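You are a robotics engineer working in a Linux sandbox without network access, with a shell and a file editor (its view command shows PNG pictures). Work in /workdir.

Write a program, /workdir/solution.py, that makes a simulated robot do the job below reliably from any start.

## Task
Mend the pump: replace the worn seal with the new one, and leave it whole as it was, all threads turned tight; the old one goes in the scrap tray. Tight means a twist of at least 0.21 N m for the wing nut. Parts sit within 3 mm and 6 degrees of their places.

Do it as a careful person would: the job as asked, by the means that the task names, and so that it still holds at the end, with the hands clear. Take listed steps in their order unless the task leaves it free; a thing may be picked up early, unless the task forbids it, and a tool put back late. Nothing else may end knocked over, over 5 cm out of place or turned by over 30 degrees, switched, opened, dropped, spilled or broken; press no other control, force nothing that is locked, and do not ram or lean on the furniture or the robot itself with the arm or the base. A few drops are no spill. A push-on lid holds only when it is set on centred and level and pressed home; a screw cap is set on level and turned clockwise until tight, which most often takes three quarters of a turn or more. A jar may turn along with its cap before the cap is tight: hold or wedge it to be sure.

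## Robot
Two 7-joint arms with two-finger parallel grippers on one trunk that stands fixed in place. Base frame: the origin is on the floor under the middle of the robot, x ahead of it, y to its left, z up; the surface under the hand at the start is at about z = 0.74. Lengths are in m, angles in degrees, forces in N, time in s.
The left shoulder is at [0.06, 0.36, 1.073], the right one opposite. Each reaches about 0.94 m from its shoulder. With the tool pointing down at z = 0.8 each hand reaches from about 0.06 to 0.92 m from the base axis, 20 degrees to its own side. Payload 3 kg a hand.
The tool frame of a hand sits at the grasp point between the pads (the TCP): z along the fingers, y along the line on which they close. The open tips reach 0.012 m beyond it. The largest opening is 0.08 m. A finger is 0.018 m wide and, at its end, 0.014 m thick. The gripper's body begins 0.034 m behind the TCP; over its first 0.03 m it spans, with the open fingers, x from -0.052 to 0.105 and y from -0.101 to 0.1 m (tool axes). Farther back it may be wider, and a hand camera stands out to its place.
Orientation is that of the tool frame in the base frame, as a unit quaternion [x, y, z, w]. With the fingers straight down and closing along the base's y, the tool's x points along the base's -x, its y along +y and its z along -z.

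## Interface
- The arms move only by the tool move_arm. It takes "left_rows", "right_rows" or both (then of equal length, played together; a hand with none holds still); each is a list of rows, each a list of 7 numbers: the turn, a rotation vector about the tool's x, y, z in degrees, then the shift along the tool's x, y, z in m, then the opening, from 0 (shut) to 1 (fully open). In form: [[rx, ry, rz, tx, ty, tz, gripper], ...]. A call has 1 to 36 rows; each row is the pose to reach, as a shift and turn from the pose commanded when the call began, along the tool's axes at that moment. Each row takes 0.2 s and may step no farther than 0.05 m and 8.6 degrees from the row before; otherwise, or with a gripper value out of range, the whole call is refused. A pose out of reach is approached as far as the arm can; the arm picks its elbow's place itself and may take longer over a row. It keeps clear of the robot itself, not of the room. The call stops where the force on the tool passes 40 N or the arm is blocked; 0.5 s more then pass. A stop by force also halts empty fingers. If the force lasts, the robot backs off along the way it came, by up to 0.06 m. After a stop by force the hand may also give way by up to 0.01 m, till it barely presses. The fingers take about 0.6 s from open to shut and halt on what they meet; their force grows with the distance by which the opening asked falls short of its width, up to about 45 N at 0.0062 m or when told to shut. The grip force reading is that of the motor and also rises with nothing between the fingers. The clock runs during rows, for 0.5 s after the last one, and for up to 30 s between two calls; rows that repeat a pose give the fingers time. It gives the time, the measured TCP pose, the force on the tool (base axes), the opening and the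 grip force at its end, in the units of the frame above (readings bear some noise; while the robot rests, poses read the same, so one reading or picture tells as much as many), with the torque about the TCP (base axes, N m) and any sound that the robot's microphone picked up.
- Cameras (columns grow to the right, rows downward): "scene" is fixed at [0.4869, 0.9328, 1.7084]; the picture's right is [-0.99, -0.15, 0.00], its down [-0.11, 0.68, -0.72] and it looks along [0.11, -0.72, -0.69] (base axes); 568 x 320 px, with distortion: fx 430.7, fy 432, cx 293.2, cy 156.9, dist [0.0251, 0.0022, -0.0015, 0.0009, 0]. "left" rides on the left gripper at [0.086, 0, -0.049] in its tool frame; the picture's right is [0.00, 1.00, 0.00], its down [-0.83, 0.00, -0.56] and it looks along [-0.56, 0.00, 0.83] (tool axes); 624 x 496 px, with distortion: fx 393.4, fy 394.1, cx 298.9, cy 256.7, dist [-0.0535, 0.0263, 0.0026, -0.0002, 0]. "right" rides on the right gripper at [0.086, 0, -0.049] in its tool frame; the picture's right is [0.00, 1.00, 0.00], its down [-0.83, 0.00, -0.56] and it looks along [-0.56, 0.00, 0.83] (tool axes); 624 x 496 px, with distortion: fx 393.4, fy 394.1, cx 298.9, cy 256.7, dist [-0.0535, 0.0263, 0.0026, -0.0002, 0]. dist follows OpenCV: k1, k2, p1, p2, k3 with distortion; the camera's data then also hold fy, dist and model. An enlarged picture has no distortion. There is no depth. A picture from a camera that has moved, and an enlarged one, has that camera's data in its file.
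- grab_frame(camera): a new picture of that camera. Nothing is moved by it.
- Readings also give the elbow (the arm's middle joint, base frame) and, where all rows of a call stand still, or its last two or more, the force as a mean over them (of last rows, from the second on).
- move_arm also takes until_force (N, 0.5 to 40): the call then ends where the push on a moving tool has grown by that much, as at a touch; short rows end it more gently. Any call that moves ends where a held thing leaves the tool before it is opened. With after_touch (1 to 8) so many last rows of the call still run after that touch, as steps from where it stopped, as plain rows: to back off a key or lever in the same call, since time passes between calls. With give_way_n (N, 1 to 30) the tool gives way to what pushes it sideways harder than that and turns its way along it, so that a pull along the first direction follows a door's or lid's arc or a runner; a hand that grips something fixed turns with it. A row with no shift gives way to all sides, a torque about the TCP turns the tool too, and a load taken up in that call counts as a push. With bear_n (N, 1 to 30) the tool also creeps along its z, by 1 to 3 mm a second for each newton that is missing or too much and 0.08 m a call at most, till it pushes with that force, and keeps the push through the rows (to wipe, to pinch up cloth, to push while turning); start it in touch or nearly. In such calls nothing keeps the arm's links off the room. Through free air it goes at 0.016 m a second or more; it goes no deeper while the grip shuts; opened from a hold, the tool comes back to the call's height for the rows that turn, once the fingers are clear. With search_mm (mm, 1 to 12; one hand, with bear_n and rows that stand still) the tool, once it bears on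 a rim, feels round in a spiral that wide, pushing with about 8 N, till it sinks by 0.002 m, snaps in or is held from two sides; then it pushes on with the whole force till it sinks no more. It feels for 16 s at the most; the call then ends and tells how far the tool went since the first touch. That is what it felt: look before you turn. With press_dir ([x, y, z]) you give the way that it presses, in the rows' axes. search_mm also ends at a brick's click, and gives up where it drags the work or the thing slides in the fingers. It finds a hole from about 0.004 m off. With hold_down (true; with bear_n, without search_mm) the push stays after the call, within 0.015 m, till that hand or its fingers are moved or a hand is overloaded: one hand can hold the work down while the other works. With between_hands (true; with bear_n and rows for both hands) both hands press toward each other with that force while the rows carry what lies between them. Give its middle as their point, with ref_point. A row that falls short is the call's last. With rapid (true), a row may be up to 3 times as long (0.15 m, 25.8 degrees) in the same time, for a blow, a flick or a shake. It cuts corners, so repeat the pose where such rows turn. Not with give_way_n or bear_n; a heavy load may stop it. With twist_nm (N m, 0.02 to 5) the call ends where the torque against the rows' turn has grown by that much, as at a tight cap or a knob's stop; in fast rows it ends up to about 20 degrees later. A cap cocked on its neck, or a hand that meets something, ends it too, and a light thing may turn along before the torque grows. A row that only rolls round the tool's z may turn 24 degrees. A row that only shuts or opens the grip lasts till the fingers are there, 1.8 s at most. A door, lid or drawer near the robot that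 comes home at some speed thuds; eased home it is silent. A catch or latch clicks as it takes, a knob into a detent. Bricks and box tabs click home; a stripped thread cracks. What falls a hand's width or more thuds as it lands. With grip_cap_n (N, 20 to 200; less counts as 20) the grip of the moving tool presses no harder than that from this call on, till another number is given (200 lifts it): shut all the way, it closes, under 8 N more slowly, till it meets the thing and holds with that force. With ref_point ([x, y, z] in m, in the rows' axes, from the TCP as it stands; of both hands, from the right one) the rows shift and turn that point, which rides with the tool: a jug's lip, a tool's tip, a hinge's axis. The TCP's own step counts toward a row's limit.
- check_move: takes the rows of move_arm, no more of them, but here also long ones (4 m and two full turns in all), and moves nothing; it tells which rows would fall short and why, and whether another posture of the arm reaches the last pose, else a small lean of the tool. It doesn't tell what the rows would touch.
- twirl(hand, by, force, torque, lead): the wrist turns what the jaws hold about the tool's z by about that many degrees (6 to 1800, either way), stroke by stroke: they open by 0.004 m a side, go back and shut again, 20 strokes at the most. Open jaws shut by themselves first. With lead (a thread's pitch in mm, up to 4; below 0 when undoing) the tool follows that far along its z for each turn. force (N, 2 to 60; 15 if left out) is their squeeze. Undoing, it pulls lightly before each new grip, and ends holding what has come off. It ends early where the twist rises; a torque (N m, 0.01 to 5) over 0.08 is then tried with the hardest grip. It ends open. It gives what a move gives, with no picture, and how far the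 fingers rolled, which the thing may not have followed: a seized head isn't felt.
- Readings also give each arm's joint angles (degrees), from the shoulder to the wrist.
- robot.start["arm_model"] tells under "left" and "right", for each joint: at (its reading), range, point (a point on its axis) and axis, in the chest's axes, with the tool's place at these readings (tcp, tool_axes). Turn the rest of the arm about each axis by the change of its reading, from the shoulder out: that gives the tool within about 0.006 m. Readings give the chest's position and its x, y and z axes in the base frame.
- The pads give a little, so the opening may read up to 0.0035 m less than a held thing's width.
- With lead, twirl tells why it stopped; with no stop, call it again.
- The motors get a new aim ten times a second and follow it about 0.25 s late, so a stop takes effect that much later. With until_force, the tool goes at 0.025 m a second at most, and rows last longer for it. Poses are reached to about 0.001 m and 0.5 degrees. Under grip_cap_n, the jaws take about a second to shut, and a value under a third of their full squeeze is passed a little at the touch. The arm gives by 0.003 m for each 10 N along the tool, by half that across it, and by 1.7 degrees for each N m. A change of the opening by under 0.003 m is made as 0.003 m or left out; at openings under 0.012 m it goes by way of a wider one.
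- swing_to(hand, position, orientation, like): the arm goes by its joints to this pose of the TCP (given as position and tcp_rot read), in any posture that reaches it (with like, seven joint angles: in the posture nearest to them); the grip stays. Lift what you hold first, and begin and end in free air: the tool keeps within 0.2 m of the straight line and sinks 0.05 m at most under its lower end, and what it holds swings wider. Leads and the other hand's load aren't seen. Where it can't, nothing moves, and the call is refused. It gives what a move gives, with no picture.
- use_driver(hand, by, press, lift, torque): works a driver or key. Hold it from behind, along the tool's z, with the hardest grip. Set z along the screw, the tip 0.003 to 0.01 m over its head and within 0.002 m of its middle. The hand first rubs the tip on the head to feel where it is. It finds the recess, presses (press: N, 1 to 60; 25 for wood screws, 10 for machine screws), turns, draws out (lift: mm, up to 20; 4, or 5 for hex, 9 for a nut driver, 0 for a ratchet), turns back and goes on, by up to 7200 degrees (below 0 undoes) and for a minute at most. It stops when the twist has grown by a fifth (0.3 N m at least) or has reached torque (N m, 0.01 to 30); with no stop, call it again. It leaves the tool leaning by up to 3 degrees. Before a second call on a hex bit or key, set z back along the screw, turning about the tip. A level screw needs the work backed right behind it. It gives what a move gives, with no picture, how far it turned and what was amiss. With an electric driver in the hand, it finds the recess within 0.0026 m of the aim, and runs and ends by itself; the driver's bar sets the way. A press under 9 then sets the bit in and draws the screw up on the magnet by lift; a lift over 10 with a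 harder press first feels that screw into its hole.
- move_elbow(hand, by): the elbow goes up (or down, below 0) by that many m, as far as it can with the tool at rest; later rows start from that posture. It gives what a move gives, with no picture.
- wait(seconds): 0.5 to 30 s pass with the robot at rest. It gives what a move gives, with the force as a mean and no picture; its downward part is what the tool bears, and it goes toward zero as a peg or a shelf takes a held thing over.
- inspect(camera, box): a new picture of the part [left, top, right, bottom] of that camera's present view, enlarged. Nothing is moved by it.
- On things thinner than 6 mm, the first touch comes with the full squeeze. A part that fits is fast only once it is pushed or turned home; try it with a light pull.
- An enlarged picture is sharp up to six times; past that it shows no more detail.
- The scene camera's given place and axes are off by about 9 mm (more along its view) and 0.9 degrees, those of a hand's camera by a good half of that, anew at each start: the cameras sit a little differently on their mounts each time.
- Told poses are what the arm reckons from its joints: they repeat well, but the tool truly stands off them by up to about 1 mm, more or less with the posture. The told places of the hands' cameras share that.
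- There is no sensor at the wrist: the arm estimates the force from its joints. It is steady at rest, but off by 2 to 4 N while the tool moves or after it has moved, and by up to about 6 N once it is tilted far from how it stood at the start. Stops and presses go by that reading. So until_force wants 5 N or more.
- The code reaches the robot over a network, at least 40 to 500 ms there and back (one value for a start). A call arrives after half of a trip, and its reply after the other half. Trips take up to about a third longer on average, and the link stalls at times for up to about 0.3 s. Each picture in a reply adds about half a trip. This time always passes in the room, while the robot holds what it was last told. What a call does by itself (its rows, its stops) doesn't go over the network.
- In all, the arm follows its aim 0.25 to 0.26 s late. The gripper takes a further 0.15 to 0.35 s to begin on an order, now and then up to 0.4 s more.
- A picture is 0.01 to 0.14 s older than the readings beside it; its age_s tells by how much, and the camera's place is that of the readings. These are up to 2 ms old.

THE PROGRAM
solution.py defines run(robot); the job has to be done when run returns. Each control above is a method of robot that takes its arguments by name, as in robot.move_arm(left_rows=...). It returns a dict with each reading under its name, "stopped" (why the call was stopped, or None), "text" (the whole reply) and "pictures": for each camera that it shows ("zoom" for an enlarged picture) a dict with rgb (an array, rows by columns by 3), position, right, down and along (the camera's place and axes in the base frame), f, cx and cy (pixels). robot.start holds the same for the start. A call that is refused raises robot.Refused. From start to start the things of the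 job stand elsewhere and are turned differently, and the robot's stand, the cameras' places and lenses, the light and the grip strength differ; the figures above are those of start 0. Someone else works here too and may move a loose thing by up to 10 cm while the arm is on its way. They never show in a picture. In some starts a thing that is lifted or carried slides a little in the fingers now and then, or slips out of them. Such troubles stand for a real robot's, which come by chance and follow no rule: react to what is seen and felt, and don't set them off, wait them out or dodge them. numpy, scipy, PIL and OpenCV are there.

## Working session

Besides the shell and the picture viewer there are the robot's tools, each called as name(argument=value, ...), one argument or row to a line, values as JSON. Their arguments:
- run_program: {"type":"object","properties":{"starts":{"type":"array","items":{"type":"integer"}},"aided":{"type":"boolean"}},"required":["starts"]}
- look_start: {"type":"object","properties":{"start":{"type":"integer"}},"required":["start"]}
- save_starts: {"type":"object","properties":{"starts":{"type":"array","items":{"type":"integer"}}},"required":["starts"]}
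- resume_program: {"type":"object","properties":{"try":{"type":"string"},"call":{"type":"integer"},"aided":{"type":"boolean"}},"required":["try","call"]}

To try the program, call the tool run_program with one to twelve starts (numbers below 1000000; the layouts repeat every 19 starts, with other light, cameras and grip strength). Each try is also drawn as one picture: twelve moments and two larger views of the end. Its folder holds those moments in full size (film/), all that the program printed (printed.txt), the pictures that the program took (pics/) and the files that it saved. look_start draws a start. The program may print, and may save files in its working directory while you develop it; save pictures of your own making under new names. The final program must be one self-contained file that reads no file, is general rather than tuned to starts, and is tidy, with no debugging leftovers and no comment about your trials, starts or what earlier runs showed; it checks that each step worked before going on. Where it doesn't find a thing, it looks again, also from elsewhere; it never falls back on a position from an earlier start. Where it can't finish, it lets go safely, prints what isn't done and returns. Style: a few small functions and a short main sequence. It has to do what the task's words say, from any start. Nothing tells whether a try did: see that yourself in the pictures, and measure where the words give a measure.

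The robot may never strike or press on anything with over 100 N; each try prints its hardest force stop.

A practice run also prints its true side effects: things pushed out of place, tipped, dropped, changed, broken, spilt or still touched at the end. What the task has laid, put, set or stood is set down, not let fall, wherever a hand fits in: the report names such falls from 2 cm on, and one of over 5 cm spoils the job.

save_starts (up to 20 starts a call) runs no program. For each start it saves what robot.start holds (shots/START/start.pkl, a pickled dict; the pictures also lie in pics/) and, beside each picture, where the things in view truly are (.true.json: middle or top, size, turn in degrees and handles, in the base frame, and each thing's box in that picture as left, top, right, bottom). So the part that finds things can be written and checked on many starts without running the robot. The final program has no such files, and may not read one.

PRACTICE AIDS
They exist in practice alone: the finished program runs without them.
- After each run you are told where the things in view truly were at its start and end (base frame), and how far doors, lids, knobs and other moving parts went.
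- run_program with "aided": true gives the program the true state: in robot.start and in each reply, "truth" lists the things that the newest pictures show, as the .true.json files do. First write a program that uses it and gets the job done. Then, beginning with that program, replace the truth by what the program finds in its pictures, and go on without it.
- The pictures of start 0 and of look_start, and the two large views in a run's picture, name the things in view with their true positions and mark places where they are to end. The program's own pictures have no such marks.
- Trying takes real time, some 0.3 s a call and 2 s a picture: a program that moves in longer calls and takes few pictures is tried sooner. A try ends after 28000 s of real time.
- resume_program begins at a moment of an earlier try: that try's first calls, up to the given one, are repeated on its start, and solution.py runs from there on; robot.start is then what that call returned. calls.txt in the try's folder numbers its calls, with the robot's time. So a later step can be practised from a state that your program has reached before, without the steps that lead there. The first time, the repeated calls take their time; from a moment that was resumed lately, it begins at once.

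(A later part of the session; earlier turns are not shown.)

```bash
cd /workdir/dev; cat p4_job.py; cat p9_log.py; cat build.sh; ls /workdir
```

```text
# Getting to know the bench

def agreement(views, thing):
    return np.mean([view.agreement(thing.shape, thing.pose) for view in views])


def find_pump(bench):
    left, pump = bench.left, replace(bench.pump, shape=WHOLE_PUMP, symmetry=90, pose=upright(0.65, 0.1, bench.height))
    for x, y in ((0.38, 0.3), (0.38, 0.0), (0.54, 0.1)):
        bench.travel(left, np.array([x, y, 1.1, 0, 0, 0]))
        bench.views.insert(0, left.look())
    bench.wood = np.median(bench.views[0].log, axis=(0, 1))
    for view in bench.views:
        score, pose = search(view, pump, 0.35, bench.wood)
        if score > 0.33:
            return replace(pump, pose=pose)
    raise Lost('the pump is nowhere to be seen')


def feel_height(left, pump):
    """The height of the bench, from a touch on the top of the pump."""
    top = np.array([*carry(pump.pose, (0, 0, max(pump.shape.tops) + TIP)), 0, 0, 20])
    left.go(shifted(top, z=0.012), opening=0.022)
    if left.lower(shifted(top, z=-0.015), 5):
        raise Trouble('the top of the pump cannot be felt')
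    height = left.read('position')[2] - TIP - max(pump.shape.tops)
    left.go(shifted(top, z=0.05))
    return height


def calibrate_left(bench, pump):
    """Fit the pump's pose and the left camera's mount to pictures of the pump from all round."""
    left, views = bench.left, []
    for x, y, z, yaw in ((-0.06, -0.13, 0.32, 0), (-0.06, 0.13, 0.32, 0), (-0.03, 0.03, 0.2, 70), (-0.04, 0, 0.2, 0),
                         (0, -0.03, 0.2, -80), (0, 0, 0.21, -170), (0, 0, 0.16, -110), (0, 0, 0.16, 20)):
        left.move([*(pump.pose[:3, 3] + (x, y, z)), 0, 0, yaw])
        views.append(left.look(pump.middle, 0.2 if z > 0.3 else 0.09))
    pump.pose = triangulate(views, pump, 0.025, 0.004, (0, 1, 5), calibrate=True)
    pump.pose = max((pump.pose @ upright(yaw=turn) for turn in range(0, 360, 90)),
                    key=lambda pose: agreement(views, replace(pump, pose=pose)))
    pump.pose[2, 3] = bench.height = feel_height(left, pump)
    pump.pose = triangulate(views, pump, 0.025, 0.004, (0, 1, 5), calibrate=True)
    if agreement(views, pump) < 0.45:
        raise Trouble('the pictures do not show the pump clearly')
    bench.views += views[:2]
    for each in (left, *bench.views):
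        each.mount = views[0].mount


def calibrate_right(bench, pump):
    views = []
    for x, y, yaw in ((-0.05, -0.17, 80), (-0.14, -0.1, 50), (-0.14, -0.1, 15)):
        bench.travel(bench.right, np.array([*(pump.pose[:3, 3] + (x, y, 0.22)), 0, 0, yaw]))
        views.append(bench.right.look(pump.middle, 0.11))
    triangulate(views, pump, 0.025, 0.004, (), calibrate=True)
    bench.right.mount = views[0].mount


def survey(bench):
    pump = find_pump(bench)
    calibrate_left(bench, pump)
    bench.pump.pose = pump.pose
    for part in bench.things.values():
        if part.seat is not None and part.name != 'new seal':
            part.pose = bench.seat(part)
    for name, ahead in (('leaflet', 0.15), ('tray', 0), ('new seal', 0)):
        thing = bench.things[name]
        thing.pose = upright(*pump.pose[:3, 3] + (ahead, 0, 0))
        for view in bench.views:
            view.blockers = [*map(replace, bench.others(thing)), *view.blockers[-2:]]
        seen, pose = max((spot(view, thing, 0.33, bench.wood) for view in bench.views[:1] + bench.views[3:]),
                         key=lambda find: find[0])
        if seen > SEEN:
            thing.pose = pose
        else:
            hunt(bench, thing)
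    calibrate_right(bench, pump)


# Taking the pump apart

def over(part, yaw, height=0.0):
    """The aim at which a part is gripped from straight above, or one that much higher."""
    return np.array([*carry(part.pose, (0, 0, part.grip + height)), 0, 0, yaw])


def wing_yaw(nut, least):
    """The yaw, from the least one on, at which the fingers lie along a nut's wings."""
    return least + (yaw_of(nut.pose) - least) % 180


def seated(bench, part):
    """Whether the left camera shows a part at its place in the pump."""
    seat = bench.seat(part)
    part.pose = seat @ upright(yaw=yaw_of(between(seat, part.pose)))
    return bench.sight(bench.left, part, 0.004) and np.linalg.norm(part.pose[:3, 3] - seat[:3, 3]) < 0.002


def stroke_end(nut):
    """The higher yaw of a nut's strokes: there the fingers open past the casing's neck, not against it."""
    outward = np.degrees(np.arctan2(nut.seat[1, 3], nut.seat[0, 3]))
    return np.clip((outward + 60) % 180 - 60, -20, 80)


def stroke(start, yaw):
    """Steps that turn a nut to a yaw and follow its thread."""
    end = shifted(start, z=PITCH * (yaw - start[5]) / 360, yaw=yaw - start[5])
    return [(aim, 0) for aim in line(start, end, turn=22.5)]


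def regrip(start, yaw, gap):
    """Steps that let go of a nut, swing back over its wings and shut on it again at another yaw."""
    end = shifted(start, yaw=yaw - start[5])
    swing = [shifted(start, z=0.018), *line(shifted(start, z=0.018), shifted(end, z=0.018), turn=22.5)]
    return [(start, 0)] + [(aim, gap) for aim in (start, *swing, swing[-1], end, end)] + [(end, 0)]


def comes_along(arm, steps):
    """Run steps and then pull a little. Tells whether the hand rose, or what it holds is fast."""
    pulled = shifted(steps[-1][0], z=0.0045)
    if not arm.play(steps + [(pulled, 0)]):
        raise Trouble(f'the {arm.load.name} jams: {arm.reply["stopped"]}')
    return arm.read('position')[2] > pulled[2] - 0.0015


def unscrew(bench, nut):
    left, end, seat = bench.left, stroke_end(nut), bench.seat(nut)
    bench.travel(left, over(nut, wing_yaw(nut, end - 200), HOVER), nut.opening)
    bench.sight(left, nut)
    take(bench, left, nut, over(nut, wing_yaw(nut, end - 200)))
    steps = [(shifted(left.aim, *(seat[:2, 3] - left.aim[:2])), 0)]
    for _ in range(20):
        steps += stroke(steps[-1][0], end)
        if steps[-1][0][2] < seat[2, 3] + nut.grip + THREAD - 0.0005:
            left.play(steps)
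        elif comes_along(left, steps):
            return
        steps = regrip(steps[-1][0], end - 180, nut.opening)
    let_go(left, nut)
    raise Trouble(f'the {nut.name} does not come off')


def lift(bench, height):
    """Draw the left hand's load up its shaft or studs, till its foot is at a height over the bench."""
    left, part = bench.left, bench.left.load
    if not left.move(shifted(left.aim, z=bench.height + height + part.grip - left.aim[2]), step=0.004):
        let_go(left, part)
        raise Trouble(f'the {part.name} is stuck')


def pull_off(bench, part):
    take(bench, bench.left, part, over(part, -20))
    lift(bench, 0.1)


def prise_off(bench, impeller):
    """Lift the impeller off the shaft's hexagon, and rock it till the seal that clings under it lets go."""
    left = bench.left
    seals = [seal for seal in bench.others() if seal.shape is SEAL and bench.on_pump(seal)]
    take(bench, left, impeller, over(impeller, -20))
    for angle in (12, 14, 16):
        lift(bench, 0.084)
        pivot = upright(z=impeller.grip - 0.003)
        rocks = [tool_pose(left.aim) @ pivot @ frame(turn=(turn, 0, 0)) @ np.linalg.inv(pivot) for turn in (angle, -angle)]
        left.move(*map(left.aim_for, rocks), left.aim, turn=4)
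        lift(bench, 0.103)
        if all(seated(bench, seal) for seal in seals):
            return
    lift(bench, 0.064)
    let_go(left, impeller)
    raise Trouble('the seal does not let go of the impeller')


def remove(bench, part, then=None):
    """Get a part off the pump and onto the bench, in reach of the arm that needs it next."""
    then = then or bench.left
    if bench.on_pump(part):
        {NUT: unscrew, IMPELLER: prise_off}.get(part.shape, pull_off)(bench, part)
        park(bench, bench.left, then)
    elif bench.pump.distance(part.middle) < 0.03 + part.shape.radius:
        park(bench, pick(bench, part, bench.left)[0], then)


def in_tray(tray, thing):
    return np.all(np.abs(carry(np.linalg.inv(tray.pose), thing.middle)) < (0.044, 0.033, 0.02))


def scrap(bench, seal):
    tray = bench.things['tray']
    if in_tray(tray, seal):
        return
    arm = bench.left if bench.left.reaches(np.array([*tray.middle + (0.02, 0, 0), 0, 0, 0])) else bench.right
    remove(bench, seal, arm)
    fetch(bench, arm, seal)
    set_down(bench, arm, carry(tray.pose, sorted(grid(0.015, 0.015) + (0, 0, 0.004), key=np.linalg.norm)), tray)
    if not bench.sight(arm, tray, 0.015):
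        hunt(bench, tray)
    if not in_tray(tray, seal):
        raise Trouble(f'the {seal.name} is not in the tray')


# Putting it together

def bring(bench, part, height, yaw=-20):
    """Fetch a part and hold it over its seat, its foot at a height over the bench. Gives the aim that seats it."""
    left = bench.left
    if bench.on_pump(part):
        remove(bench, part)
    fetch(bench, left, part)
    aims = [left.aim_for(bench.seat(part) @ upright(yaw=turn) @ np.linalg.inv(left.hold))
            for turn in range(0, 360, {IMPELLER: 60, COVER: 360}.get(part.shape, 5))]
    aim = min(aims, key=lambda each: abs(each[5] - yaw))
    above = shifted(aim, z=height - part.seat[2, 3])
    bench.travel(left, above)
    left.settle(above)
    return aim


def leave(bench, part):
    """Let go of a part in the pump, and see that it sits at its place."""
    part.pose = bench.left.pose() @ bench.left.hold
    let_go(bench.left, part)
    if not seated(bench, part):
        raise Trouble(f'the {part.name} is not in its place')


def slide_on(bench, part):
    left = bench.left
    aim = bring(bench, part, 0.101)
    left.lower(shifted(aim, z=-0.001), 14)
    if left.read('position')[2] > aim[2] + 0.005:
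        raise Trouble(f'the {part.name} does not go home')
    leave(bench, part)


def press_on(bench, part):
    left = bench.left
    aim = bring(bench, part, 0.101)
    left.lower(aim, 10)
    for depth in np.arange(0.006, 0.022, 0.0015):
        if not left.move(shifted(aim, z=-depth), step=0.002) or left.reply.get('heard'):
            break
    if comes_along(left, [(aim, 0)]):
        raise Trouble(f'the {part.name} does not go home')
    left.move(aim)
    leave(bench, part)


def run_down(left, nut, steps, bottom):
    """Turn a nut stroke by stroke till the twist rises near the bottom of its thread, or twice in one stroke."""
    for _ in range(16):
        start, end = steps[-1][0], steps[-1][0][5]
        left.play(regrip(start, end + 180, nut.opening))
        steps = stroke(left.aim, end)
        if not left.play(steps, twist_nm=0.35):
            if steps[-1][0][2] < bottom or not left.play(stroke(left.aim, end), twist_nm=0.35):
                return


def tighten(bench, nut):
    """Take a nut by its wings and turn it till the twist is well over what is asked."""
    left = bench.left
    for _ in range(3):
        aim = over(nut, wing_yaw(nut, -100), 0.0075)
        left.settle(backed(aim, 0.02))
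        left.lower(aim)
        left.grip(0)
        rest = left.read('wrist_torque')[2]
        while left.aim[5] > -195 and left.read('wrist_torque')[2] < TIGHT:
            left.move(shifted(left.aim, yaw=-5))
        tight = left.read('wrist_torque')[2] >= TIGHT
        nut.pose = bench.seat(nut) @ upright(yaw=left.aim[5])
        let_go(left, nut)
        if tight and seated(bench, nut):
            return
    raise Trouble(f'the {nut.name} does not get tight')


def screw_on(bench, nut):
    left = bench.left
    home = bring(bench, nut, 0.098, stroke_end(nut))
    start = shifted(home, z=THREAD - 0.0002)
    left.lower(start, 10)
    steps = stroke(start, start[5] - 180)
    if comes_along(left, steps):
        raise Trouble(f'the {nut.name} does not take the thread')
    run_down(left, nut, steps, home[2] + 0.0005)
    leave(bench, nut)
    tighten(bench, nut)


# The job

def persist(step, bench, part):
    """Do a step. After a trouble put down what is held, look for the part and begin the step again."""
    for attempt in range(10):
        try:
            for arm in (bench.left, bench.right):
                if arm.load:
                    park(bench, arm, bench.left)
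            if attempt:
                hunt(bench, part)
            return step(bench, part)
        except Lost:
            raise
        except Trouble as trouble:
            print('Trying again:', trouble)
    raise Trouble(f'too many troubles with the {part.name}')


def withdraw(bench):
    """Put down whatever is still held, and take both hands away."""
    for arm in (bench.left, bench.right):
        with suppress(Trouble):
            if arm.load:
                park(bench, arm, arm)
        with suppress(Trouble):
            if arm.load:
                arm.lower(shifted(arm.aim, z=bench.height - arm.aim[2]))
                let_go(arm, arm.load)
        with suppress(Trouble):
            bench.travel(arm, arm.home)


NUTS = ['wing nut 1', 'wing nut 2', 'wing nut 3']
STEPS = [*((remove, name) for name in (*NUTS, 'casing', 'retainer', 'impeller')), (scrap, 'worn seal'),
         (slide_on, 'new seal'), (slide_on, 'impeller'), (press_on, 'retainer'), (slide_on, 'casing'),
         *((screw_on, name) for name in reversed(NUTS))]


def run(robot):
    bench, steps = Bench(robot), list(STEPS)
    try:
        survey(bench)
        while steps:
            step, name = steps[0]
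            persist(step, bench, bench.things[name])
            steps.pop(0)
        print('The pump is mended and the worn seal is in the tray.')
    except Trouble as trouble:
        print(f'Stopped because {trouble}. Not done:', '; '.join(f'{step.__name__} {name}' for step, name in steps))
    withdraw(bench)


# ---- development log, not part of the final program
np.set_printoptions(precision=4, suppress=True, linewidth=200)
import sys as _sys
_N = [0]
_print = print
_LOG = []
def print(*a, **k):
    if not _LOG: _LOG.append(open('log.txt', 'w'))
    _print(*a, **k, file=_LOG[0], flush=True)
    if not str(a[0]).startswith(' '): _print('%d' % _N[0], *a, **k)
import pickle as _pk
REPLAY = None
def _read(path):
    out = []
    with open(path + '/log.pkl', 'rb') as f:
        try:
            while True: out.append(_pk.load(f))
        except EOFError: return out
class _Tape:
    def __init__(self, robot):
        self.robot, self.Refused, self.out = robot, robot.Refused, open('log.pkl', 'wb')
        self.old = _read('/workdir/runs/' + REPLAY[0])[:REPLAY[1] + 1] if REPLAY else []
        self.start = self.call('start', {})
    def call(self, name, k):
        if self.old:
            n0, k0, r = self.old.pop(0)
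            if n0 != name: raise SystemExit('replay diverges at %d: %s vs %s' % (_N[0] + 1, n0, name))
            for key in k:
                if key.endswith('rows') and (np.shape(k[key]) != np.shape(k0.get(key)) or np.abs((np.array(k[key]) - k0[key]) * [1, 1, 1, 1000, 1000, 1000, 10]).max() > 0.3): print('  !! replay differs at', _N[0] + 1)
            r = {**r, 'pictures': {c: {**p, 'rgb': cv2.imdecode(p['rgb'], 1)} for c, p in r.get('pictures', {}).items()}}
        else:
            r = self.robot.start if name == 'start' else getattr(self.robot, name)(**k)
        _pk.dump((name, k, {**r, 'pictures': {c: {**p, 'rgb': cv2.imencode('.png', np.asarray(p['rgb']))[1]} for c, p in (r.get('pictures') or {}).items()}}), self.out); self.out.flush()
        return r
    def __getattr__(self, name): return lambda **k: self.call(name, k)
class _Proxy:
    def __init__(self, robot): self.robot = _Tape(robot); self.start, self.Refused = self.robot.start, robot.Refused
    def move_arm(self, **k):
        r = self.robot.move_arm(**k); _N[0] += 1
        s = 'left' if 'left_rows' in k else 'right'; f = _sys._getframe(2); names = []
        while f and len(names) < 2:
            if f.f_code.co_name not in ('play', 'move', 'go', 'call', '<genexpr>'): names.append(f.f_code.co_name)
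            f = f.f_back
        q = Rotation.from_quat(r[s + '_tcp_rot']).as_matrix(); P = np.eye(4); P[:3, :3] = q
        print('  %d %.0fs %s %s n%d' % (_N[0], r['clock'], s[0], '<'.join(names), len(k[s + '_rows'])), np.array(r[s + '_position']), aim_of(P, -60 if s == 'left' else 60)[3:].round(1), 'F', r[s + '_wrist_force'], 'Tz', r[s + '_wrist_torque'][2], 'gap', r[s + '_finger_gap'], r.get('heard') or '', (r['stopped'] or '')[:110])
        return r
    def swing_to(self, **k):
        r = self.robot.swing_to(**k); _N[0] += 1
        print('  %d swing err' % _N[0], ((np.array(r[k['hand'] + '_position']) - k['position']) * 1000).round(1), r['stopped'] or '')
        return r
    def inspect(self, **k):
        r = self.robot.inspect(**k); _N[0] += 1
        _TRUTH['t'] = r.get('truth') or []
        return r
def _p(pose): return '%s yaw %.1f tilt %.0f' % (pose[:3, 3], yaw_of(pose), tilt_of(pose))
_spot = spot
def spot(view, thing, span, *a):
    r = _spot(view, thing, span, *a)
    print('    %d spot %s span %.3f agree %.2f' % (_N[0], thing.name, span, r[0]), _p(r[1]), 'moved', ((r[1][:3, 3] - thing.pose[:3, 3]) * 1000).round(1), _T(thing.name, r[1]))
    return r
_tri = triangulate
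def triangulate(views, thing, span, reach, free, calibrate=False):
    p = _tri(views, thing, span, reach, free, calibrate)
    print('    %d' % _N[0], 'calib' if calibrate else 'confirm ' + thing.name, _p(p), *(('mount', views[0].mount[:3, 3] * 1000, turn_of(views[0].mount)) if calibrate else ()), np.round([v.agreement(thing.shape, p) for v in views], 2), '' if calibrate else _T(thing.name, p))
    return p
_scan = scan
def scan(bench, arm, thing, span):
    n = _N[0]; r = _scan(bench, arm, thing, span)
    print('    %d scan %s span %.2f tiles %d:' % (_N[0], thing.name, span, _N[0] - n - 1), *('%.2f %s;' % (v.agreement(f.shape, f.pose), _p(f.pose)) for f, v in r))
    return r
_hunt = hunt
def hunt(bench, thing):
    n = _N[0]; print('  %d hunt %s from' % (n, thing.name), _p(thing.pose)); _hunt(bench, thing)
    print('found %s' % thing.name, (thing.middle * 1000).round(), 'tilt %.0f' % tilt_of(thing.pose), 'in %d calls' % (_N[0] - n), _T(thing.name, thing.pose))
_TRUTH = {}
def _T(name, pose):
    c = [t for t in _TRUTH.get('t', []) if 'centre' in t and name.rstrip(' 123') in t['name'] and not (name == 'impeller' and 'retainer' in t['name'])]
    if not c: return ''
    t = min(c, key=lambda t: np.linalg.norm(t['centre'] - pose[:3, 3]))
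    return 'TRUE %s yaw %s tilt %s' % (t['centre'], t.get('yaw'), t.get('tilt'))
_run = run
def run(robot):
    _run(_Proxy(robot))
#!/bin/bash
cd /workdir/dev; cat p1_vision.py p2_arm.py p3_bench.py p4_job.py "$@" > ../solution.py; python3 -m pyflakes ../solution.py 2>/dev/null; python3 -c "exec(open('/workdir/solution.py').read()); make_things()"; wc -l ../solution.py
dev
pics
runs
shots
solution.py
start0
```

```bash
cd /workdir/dev; ./build.sh p9_log.py; nproc; free -g
```

```text
1257 ../solution.py
2
               total        used        free      shared  buff/cache   available
Mem:               3           0           3           0           0           3
Swap:              0           0           0
```

run_program(
  starts=[4,9,1,0],
  aided=true,
)

```text
start 4: the program ran to its end; ended at 1025 s after 437 calls; force stops 0; side effects: none; picture: runs/037_start4/film.png
truly, at the start (base frame, m): new seal middle [0.691, -0.028, 0.747], turned 32.0 degrees; three eared casing middle [0.676, 0.16, 0.823], turned -90.0 degrees; impeller retainer middle [0.675, 0.16, 0.828], turned -90.0 degrees; wing nut middle [0.726, 0.16, 0.826], turned -90.0 degrees; wing nut middle [0.653, 0.206, 0.826], turned -90.0 degrees; wing nut middle [0.653, 0.114, 0.826], turned -90.0 degrees; scrap top [0.548, 0.119, 0.744], turned 92.0 degrees; scrap tray middle [0.548, 0.119, 0.751], turned 92.0 degrees
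truly, at the end (base frame, m): three eared casing middle [0.676, 0.16, 0.823], turned -91.0 degrees; impeller retainer middle [0.675, 0.16, 0.828], turned -74.0 degrees; wing nut middle [0.726, 0.16, 0.826], turned -39.0 degrees; wing nut middle [0.653, 0.206, 0.826], turned 28.0 degrees; wing nut middle [0.653, 0.114, 0.826], turned -156.0 degrees; worn seal middle [0.548, 0.117, 0.751], turned -88.0 degrees; scrap top [0.548, 0.119, 0.744], turned 92.0 degrees
65 Trying again: the wing nut 2 is not where it was
94 found wing nut 2 [653. 114. 825.] tilt 4 in 29 calls TRUE [0.653, 0.114, 0.826] yaw -90.0 tilt 0
435 The pump is mended and the worn seal is in the tray.

start 9: the program ran to its end; ended at 1648 s after 953 calls; force stops 0; side effects: none; picture: runs/037_start9/film.png
truly, at the start (base frame, m): new seal middle [0.667, 0.271, 0.747], turned -58.0 degrees; three eared casing middle [0.626, 0.11, 0.823], turned -90.0 degrees; impeller retainer middle [0.625, 0.11, 0.828], turned -90.0 degrees; wing nut middle [0.676, 0.11, 0.826], turned -90.0 degrees; wing nut middle [0.603, 0.156, 0.826], turned -90.0 degrees; wing nut middle [0.603, 0.064, 0.826], turned -90.0 degrees; scrap top [0.613, -0.048, 0.744], turned 125.0 degrees; scrap tray middle [0.613, -0.048, 0.751], turned 125.0 degrees; leaflet middle [0.888, -0.016, 0.873], turned -93.0 degrees
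truly, at the end (base frame, m): new seal middle [0.625, 0.11, 0.796], turned -67.0 degrees; vaned impeller middle [0.364, 0.19, 0.749], turned 1.0 degrees; three eared casing middle [0.506, 0.35, 0.771], turned -92.0 degrees; impeller retainer middle [0.385, 0.11, 0.747], turned -89.0 degrees; wing nut middle [0.445, 0.009, 0.748], turned -20.0 degrees; wing nut middle [0.446, 0.15, 0.748], turned 160.0 degrees; wing nut middle [0.446, 0.069, 0.748], turned 160.0 degrees; worn seal middle [0.616, -0.05, 0.751], turned -99.0 degrees; scrap top [0.613, -0.048, 0.744], turned 125.0 degrees
39 Trying again: the wing nut 1 is not where it was
65 found wing nut 1 [604. 156. 826.] tilt 3 in 26 calls TRUE [0.603, 0.156, 0.826] yaw -90.0 tilt 0
96 Trying again: the wing nut 2 is not where it was
125 found wing nut 2 [604.  64. 826.] tilt 3 in 29 calls TRUE [0.603, 0.064, 0.826] yaw -90.0 tilt 0
222 found impeller [364. 190. 749.] tilt 0 in 5 calls TRUE [0.364, 0.19, 0.749] yaw -93.0 tilt 0
322 Trying again: the impeller cannot be taken squarely
327 found impeller [365. 190. 749.] tilt 0 in 5 calls TRUE [0.365, 0.19, 0.749] yaw -92.0 tilt 0
390 Trying again: the impeller cannot be taken squarely
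395 found impeller [365. 190. 749.] tilt 0 in 5 calls TRUE [0.365, 0.19, 0.749] yaw -92.0 tilt 0
456 Trying again: the impeller cannot be taken squarely
461 found impeller [365. 190. 749.] tilt 0 in 5 calls TRUE [0.365, 0.19, 0.749] yaw -91.0 tilt 0
523 Trying again: the impeller cannot be taken squarely
528 found impeller [364. 190. 749.] tilt 0 in 5 calls TRUE [0.364, 0.19, 0.749] yaw -81.0 tilt 0
588 Trying again: the impeller cannot be taken squarely
593 found impeller [366. 190. 749.] tilt 0 in 5 calls TRUE [0.366, 0.19, 0.749] yaw -78.0 tilt 0
653 Trying again: the impeller cannot be taken squarely
667 found impeller [365. 189. 749.] tilt 0 in 14 calls TRUE [0.365, 0.189, 0.749] yaw -80.0 tilt 0
727 Trying again: the impeller cannot be taken squarely
741 found impeller [364. 189. 749.] tilt 0 in 14 calls TRUE [0.364, 0.189, 0.749] yaw -81.0 tilt 0
802 Trying again: the impeller cannot be taken squarely
816 found impeller [364. 190. 749.] tilt 0 in 14 calls TRUE [0.364, 0.19, 0.749] yaw -47.0 tilt 0
876 Trying again: the impeller cannot be taken squarely
890 found impeller [365. 190. 749.] tilt 0 in 14 calls TRUE [0.365, 0.19, 0.749] yaw 14.0 tilt 0
951 Trying again: the impeller cannot be taken squarely
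951 Stopped because too many troubles with the impeller. Not done: slide_on impeller; press_on retainer; slide_on casing; screw_on wing nut 3; screw_on wing nut 2; screw_on wing nut 1

start 1: the program ran to its end; ended at 1016 s after 406 calls; force stops 0; side effects: none; picture: runs/037_start1/film.png
truly, at the start (base frame, m): new seal middle [0.744, 0.272, 0.747], turned 35.0 degrees; three eared casing middle [0.776, 0.16, 0.823], turned -90.0 degrees; wing nut middle [0.826, 0.16, 0.826], turned -90.0 degrees; wing nut middle [0.753, 0.206, 0.826], turned -90.0 degrees; wing nut middle [0.753, 0.114, 0.826], turned -90.0 degrees; scrap top [0.673, 0.028, 0.744], turned -44.0 degrees
truly, at the end (base frame, m): new seal middle [0.775, 0.159, 0.796], turned -45.0 degrees; three eared casing middle [0.776, 0.161, 0.823], turned -90.0 degrees; wing nut middle [0.826, 0.16, 0.826], turned -46.0 degrees; wing nut middle [0.753, 0.206, 0.826], turned 33.0 degrees; wing nut middle [0.753, 0.114, 0.826], turned 25.0 degrees; worn seal middle [0.675, 0.029, 0.751], turned -80.0 degrees; scrap top [0.673, 0.028, 0.744], turned -44.0 degrees
404 The pump is mended and the worn seal is in the tray.

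start 0: the program ran to its end; ended at 1412 s after 578 calls; force stops 0; side effects: none; picture: runs/037_start0/film.png
truly, at the start (base frame, m): new seal middle [0.571, -0.064, 0.747], turned 117.0 degrees; three eared casing middle [0.676, 0.16, 0.823], turned -90.0 degrees; impeller retainer middle [0.675, 0.16, 0.828], turned -90.0 degrees; wing nut middle [0.726, 0.16, 0.826], turned -90.0 degrees; wing nut middle [0.653, 0.206, 0.826], turned -90.0 degrees; wing nut middle [0.653, 0.114, 0.826], turned -90.0 degrees; scrap top [0.723, 0.007, 0.744], turned -88.0 degrees; scrap tray middle [0.723, 0.007, 0.751], turned -88.0 degrees; leaflet middle [0.931, 0.111, 0.873], turned -102.0 degrees
truly, at the end (base frame, m): new seal middle [0.676, 0.16, 0.796], turned 124.0 degrees; three eared casing middle [0.676, 0.16, 0.823], turned -91.0 degrees; impeller retainer middle [0.675, 0.16, 0.828], turned -85.0 degrees; wing nut middle [0.726, 0.16, 0.826], turned -24.0 degrees; wing nut middle [0.653, 0.206, 0.826], turned 48.0 degrees; wing nut middle [0.653, 0.114, 0.826], turned -142.0 degrees; worn seal middle [0.724, 0.008, 0.751], turned -81.0 degrees; scrap top [0.723, 0.007, 0.744], turned -88.0 degrees
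39 Trying again: the wing nut 1 is not where it was
65 found wing nut 1 [654. 207. 826.] tilt 0 in 26 calls TRUE [0.653, 0.206, 0.826] yaw -90.0 tilt 0
96 Trying again: the wing nut 2 is not where it was
125 found wing nut 2 [654. 114. 826.] tilt 4 in 29 calls TRUE [0.653, 0.114, 0.826] yaw -90.0 tilt 0
246 Trying again: the new seal is not where it was
251 found new seal [497. -73. 747.] tilt 0 in 5 calls TRUE [0.497, -0.073, 0.747] yaw 120.0 tilt 0
273 Trying again: the impeller left the fingers
289 found impeller [460. 226. 749.] tilt 0 in 16 calls TRUE [0.46, 0.226, 0.749] yaw -88.0 tilt 0
297 Trying again: the impeller left the fingers
322 found impeller [511. 196. 749.] tilt 0 in 25 calls TRUE [0.511, 0.195, 0.749] yaw -64.0 tilt 0
369 Trying again: the casing does not go home
379 found casing [578. 400. 771.] tilt 0 in 5 calls TRUE [0.578, 0.4, 0.771] yaw -92.0 tilt 0
391 Trying again: the casing does not go home
401 found casing [578. 400. 771.] tilt 0 in 5 calls TRUE [0.578, 0.4, 0.771] yaw -92.0 tilt 0
515 Trying again: the wing nut 1 is not where it was
526 found wing nut 1 [483. 157. 748.] tilt 0 in 11 calls TRUE [0.483, 0.157, 0.748] yaw 31.0 tilt 0
576 The pump is mended and the worn seal is in the tray.
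```

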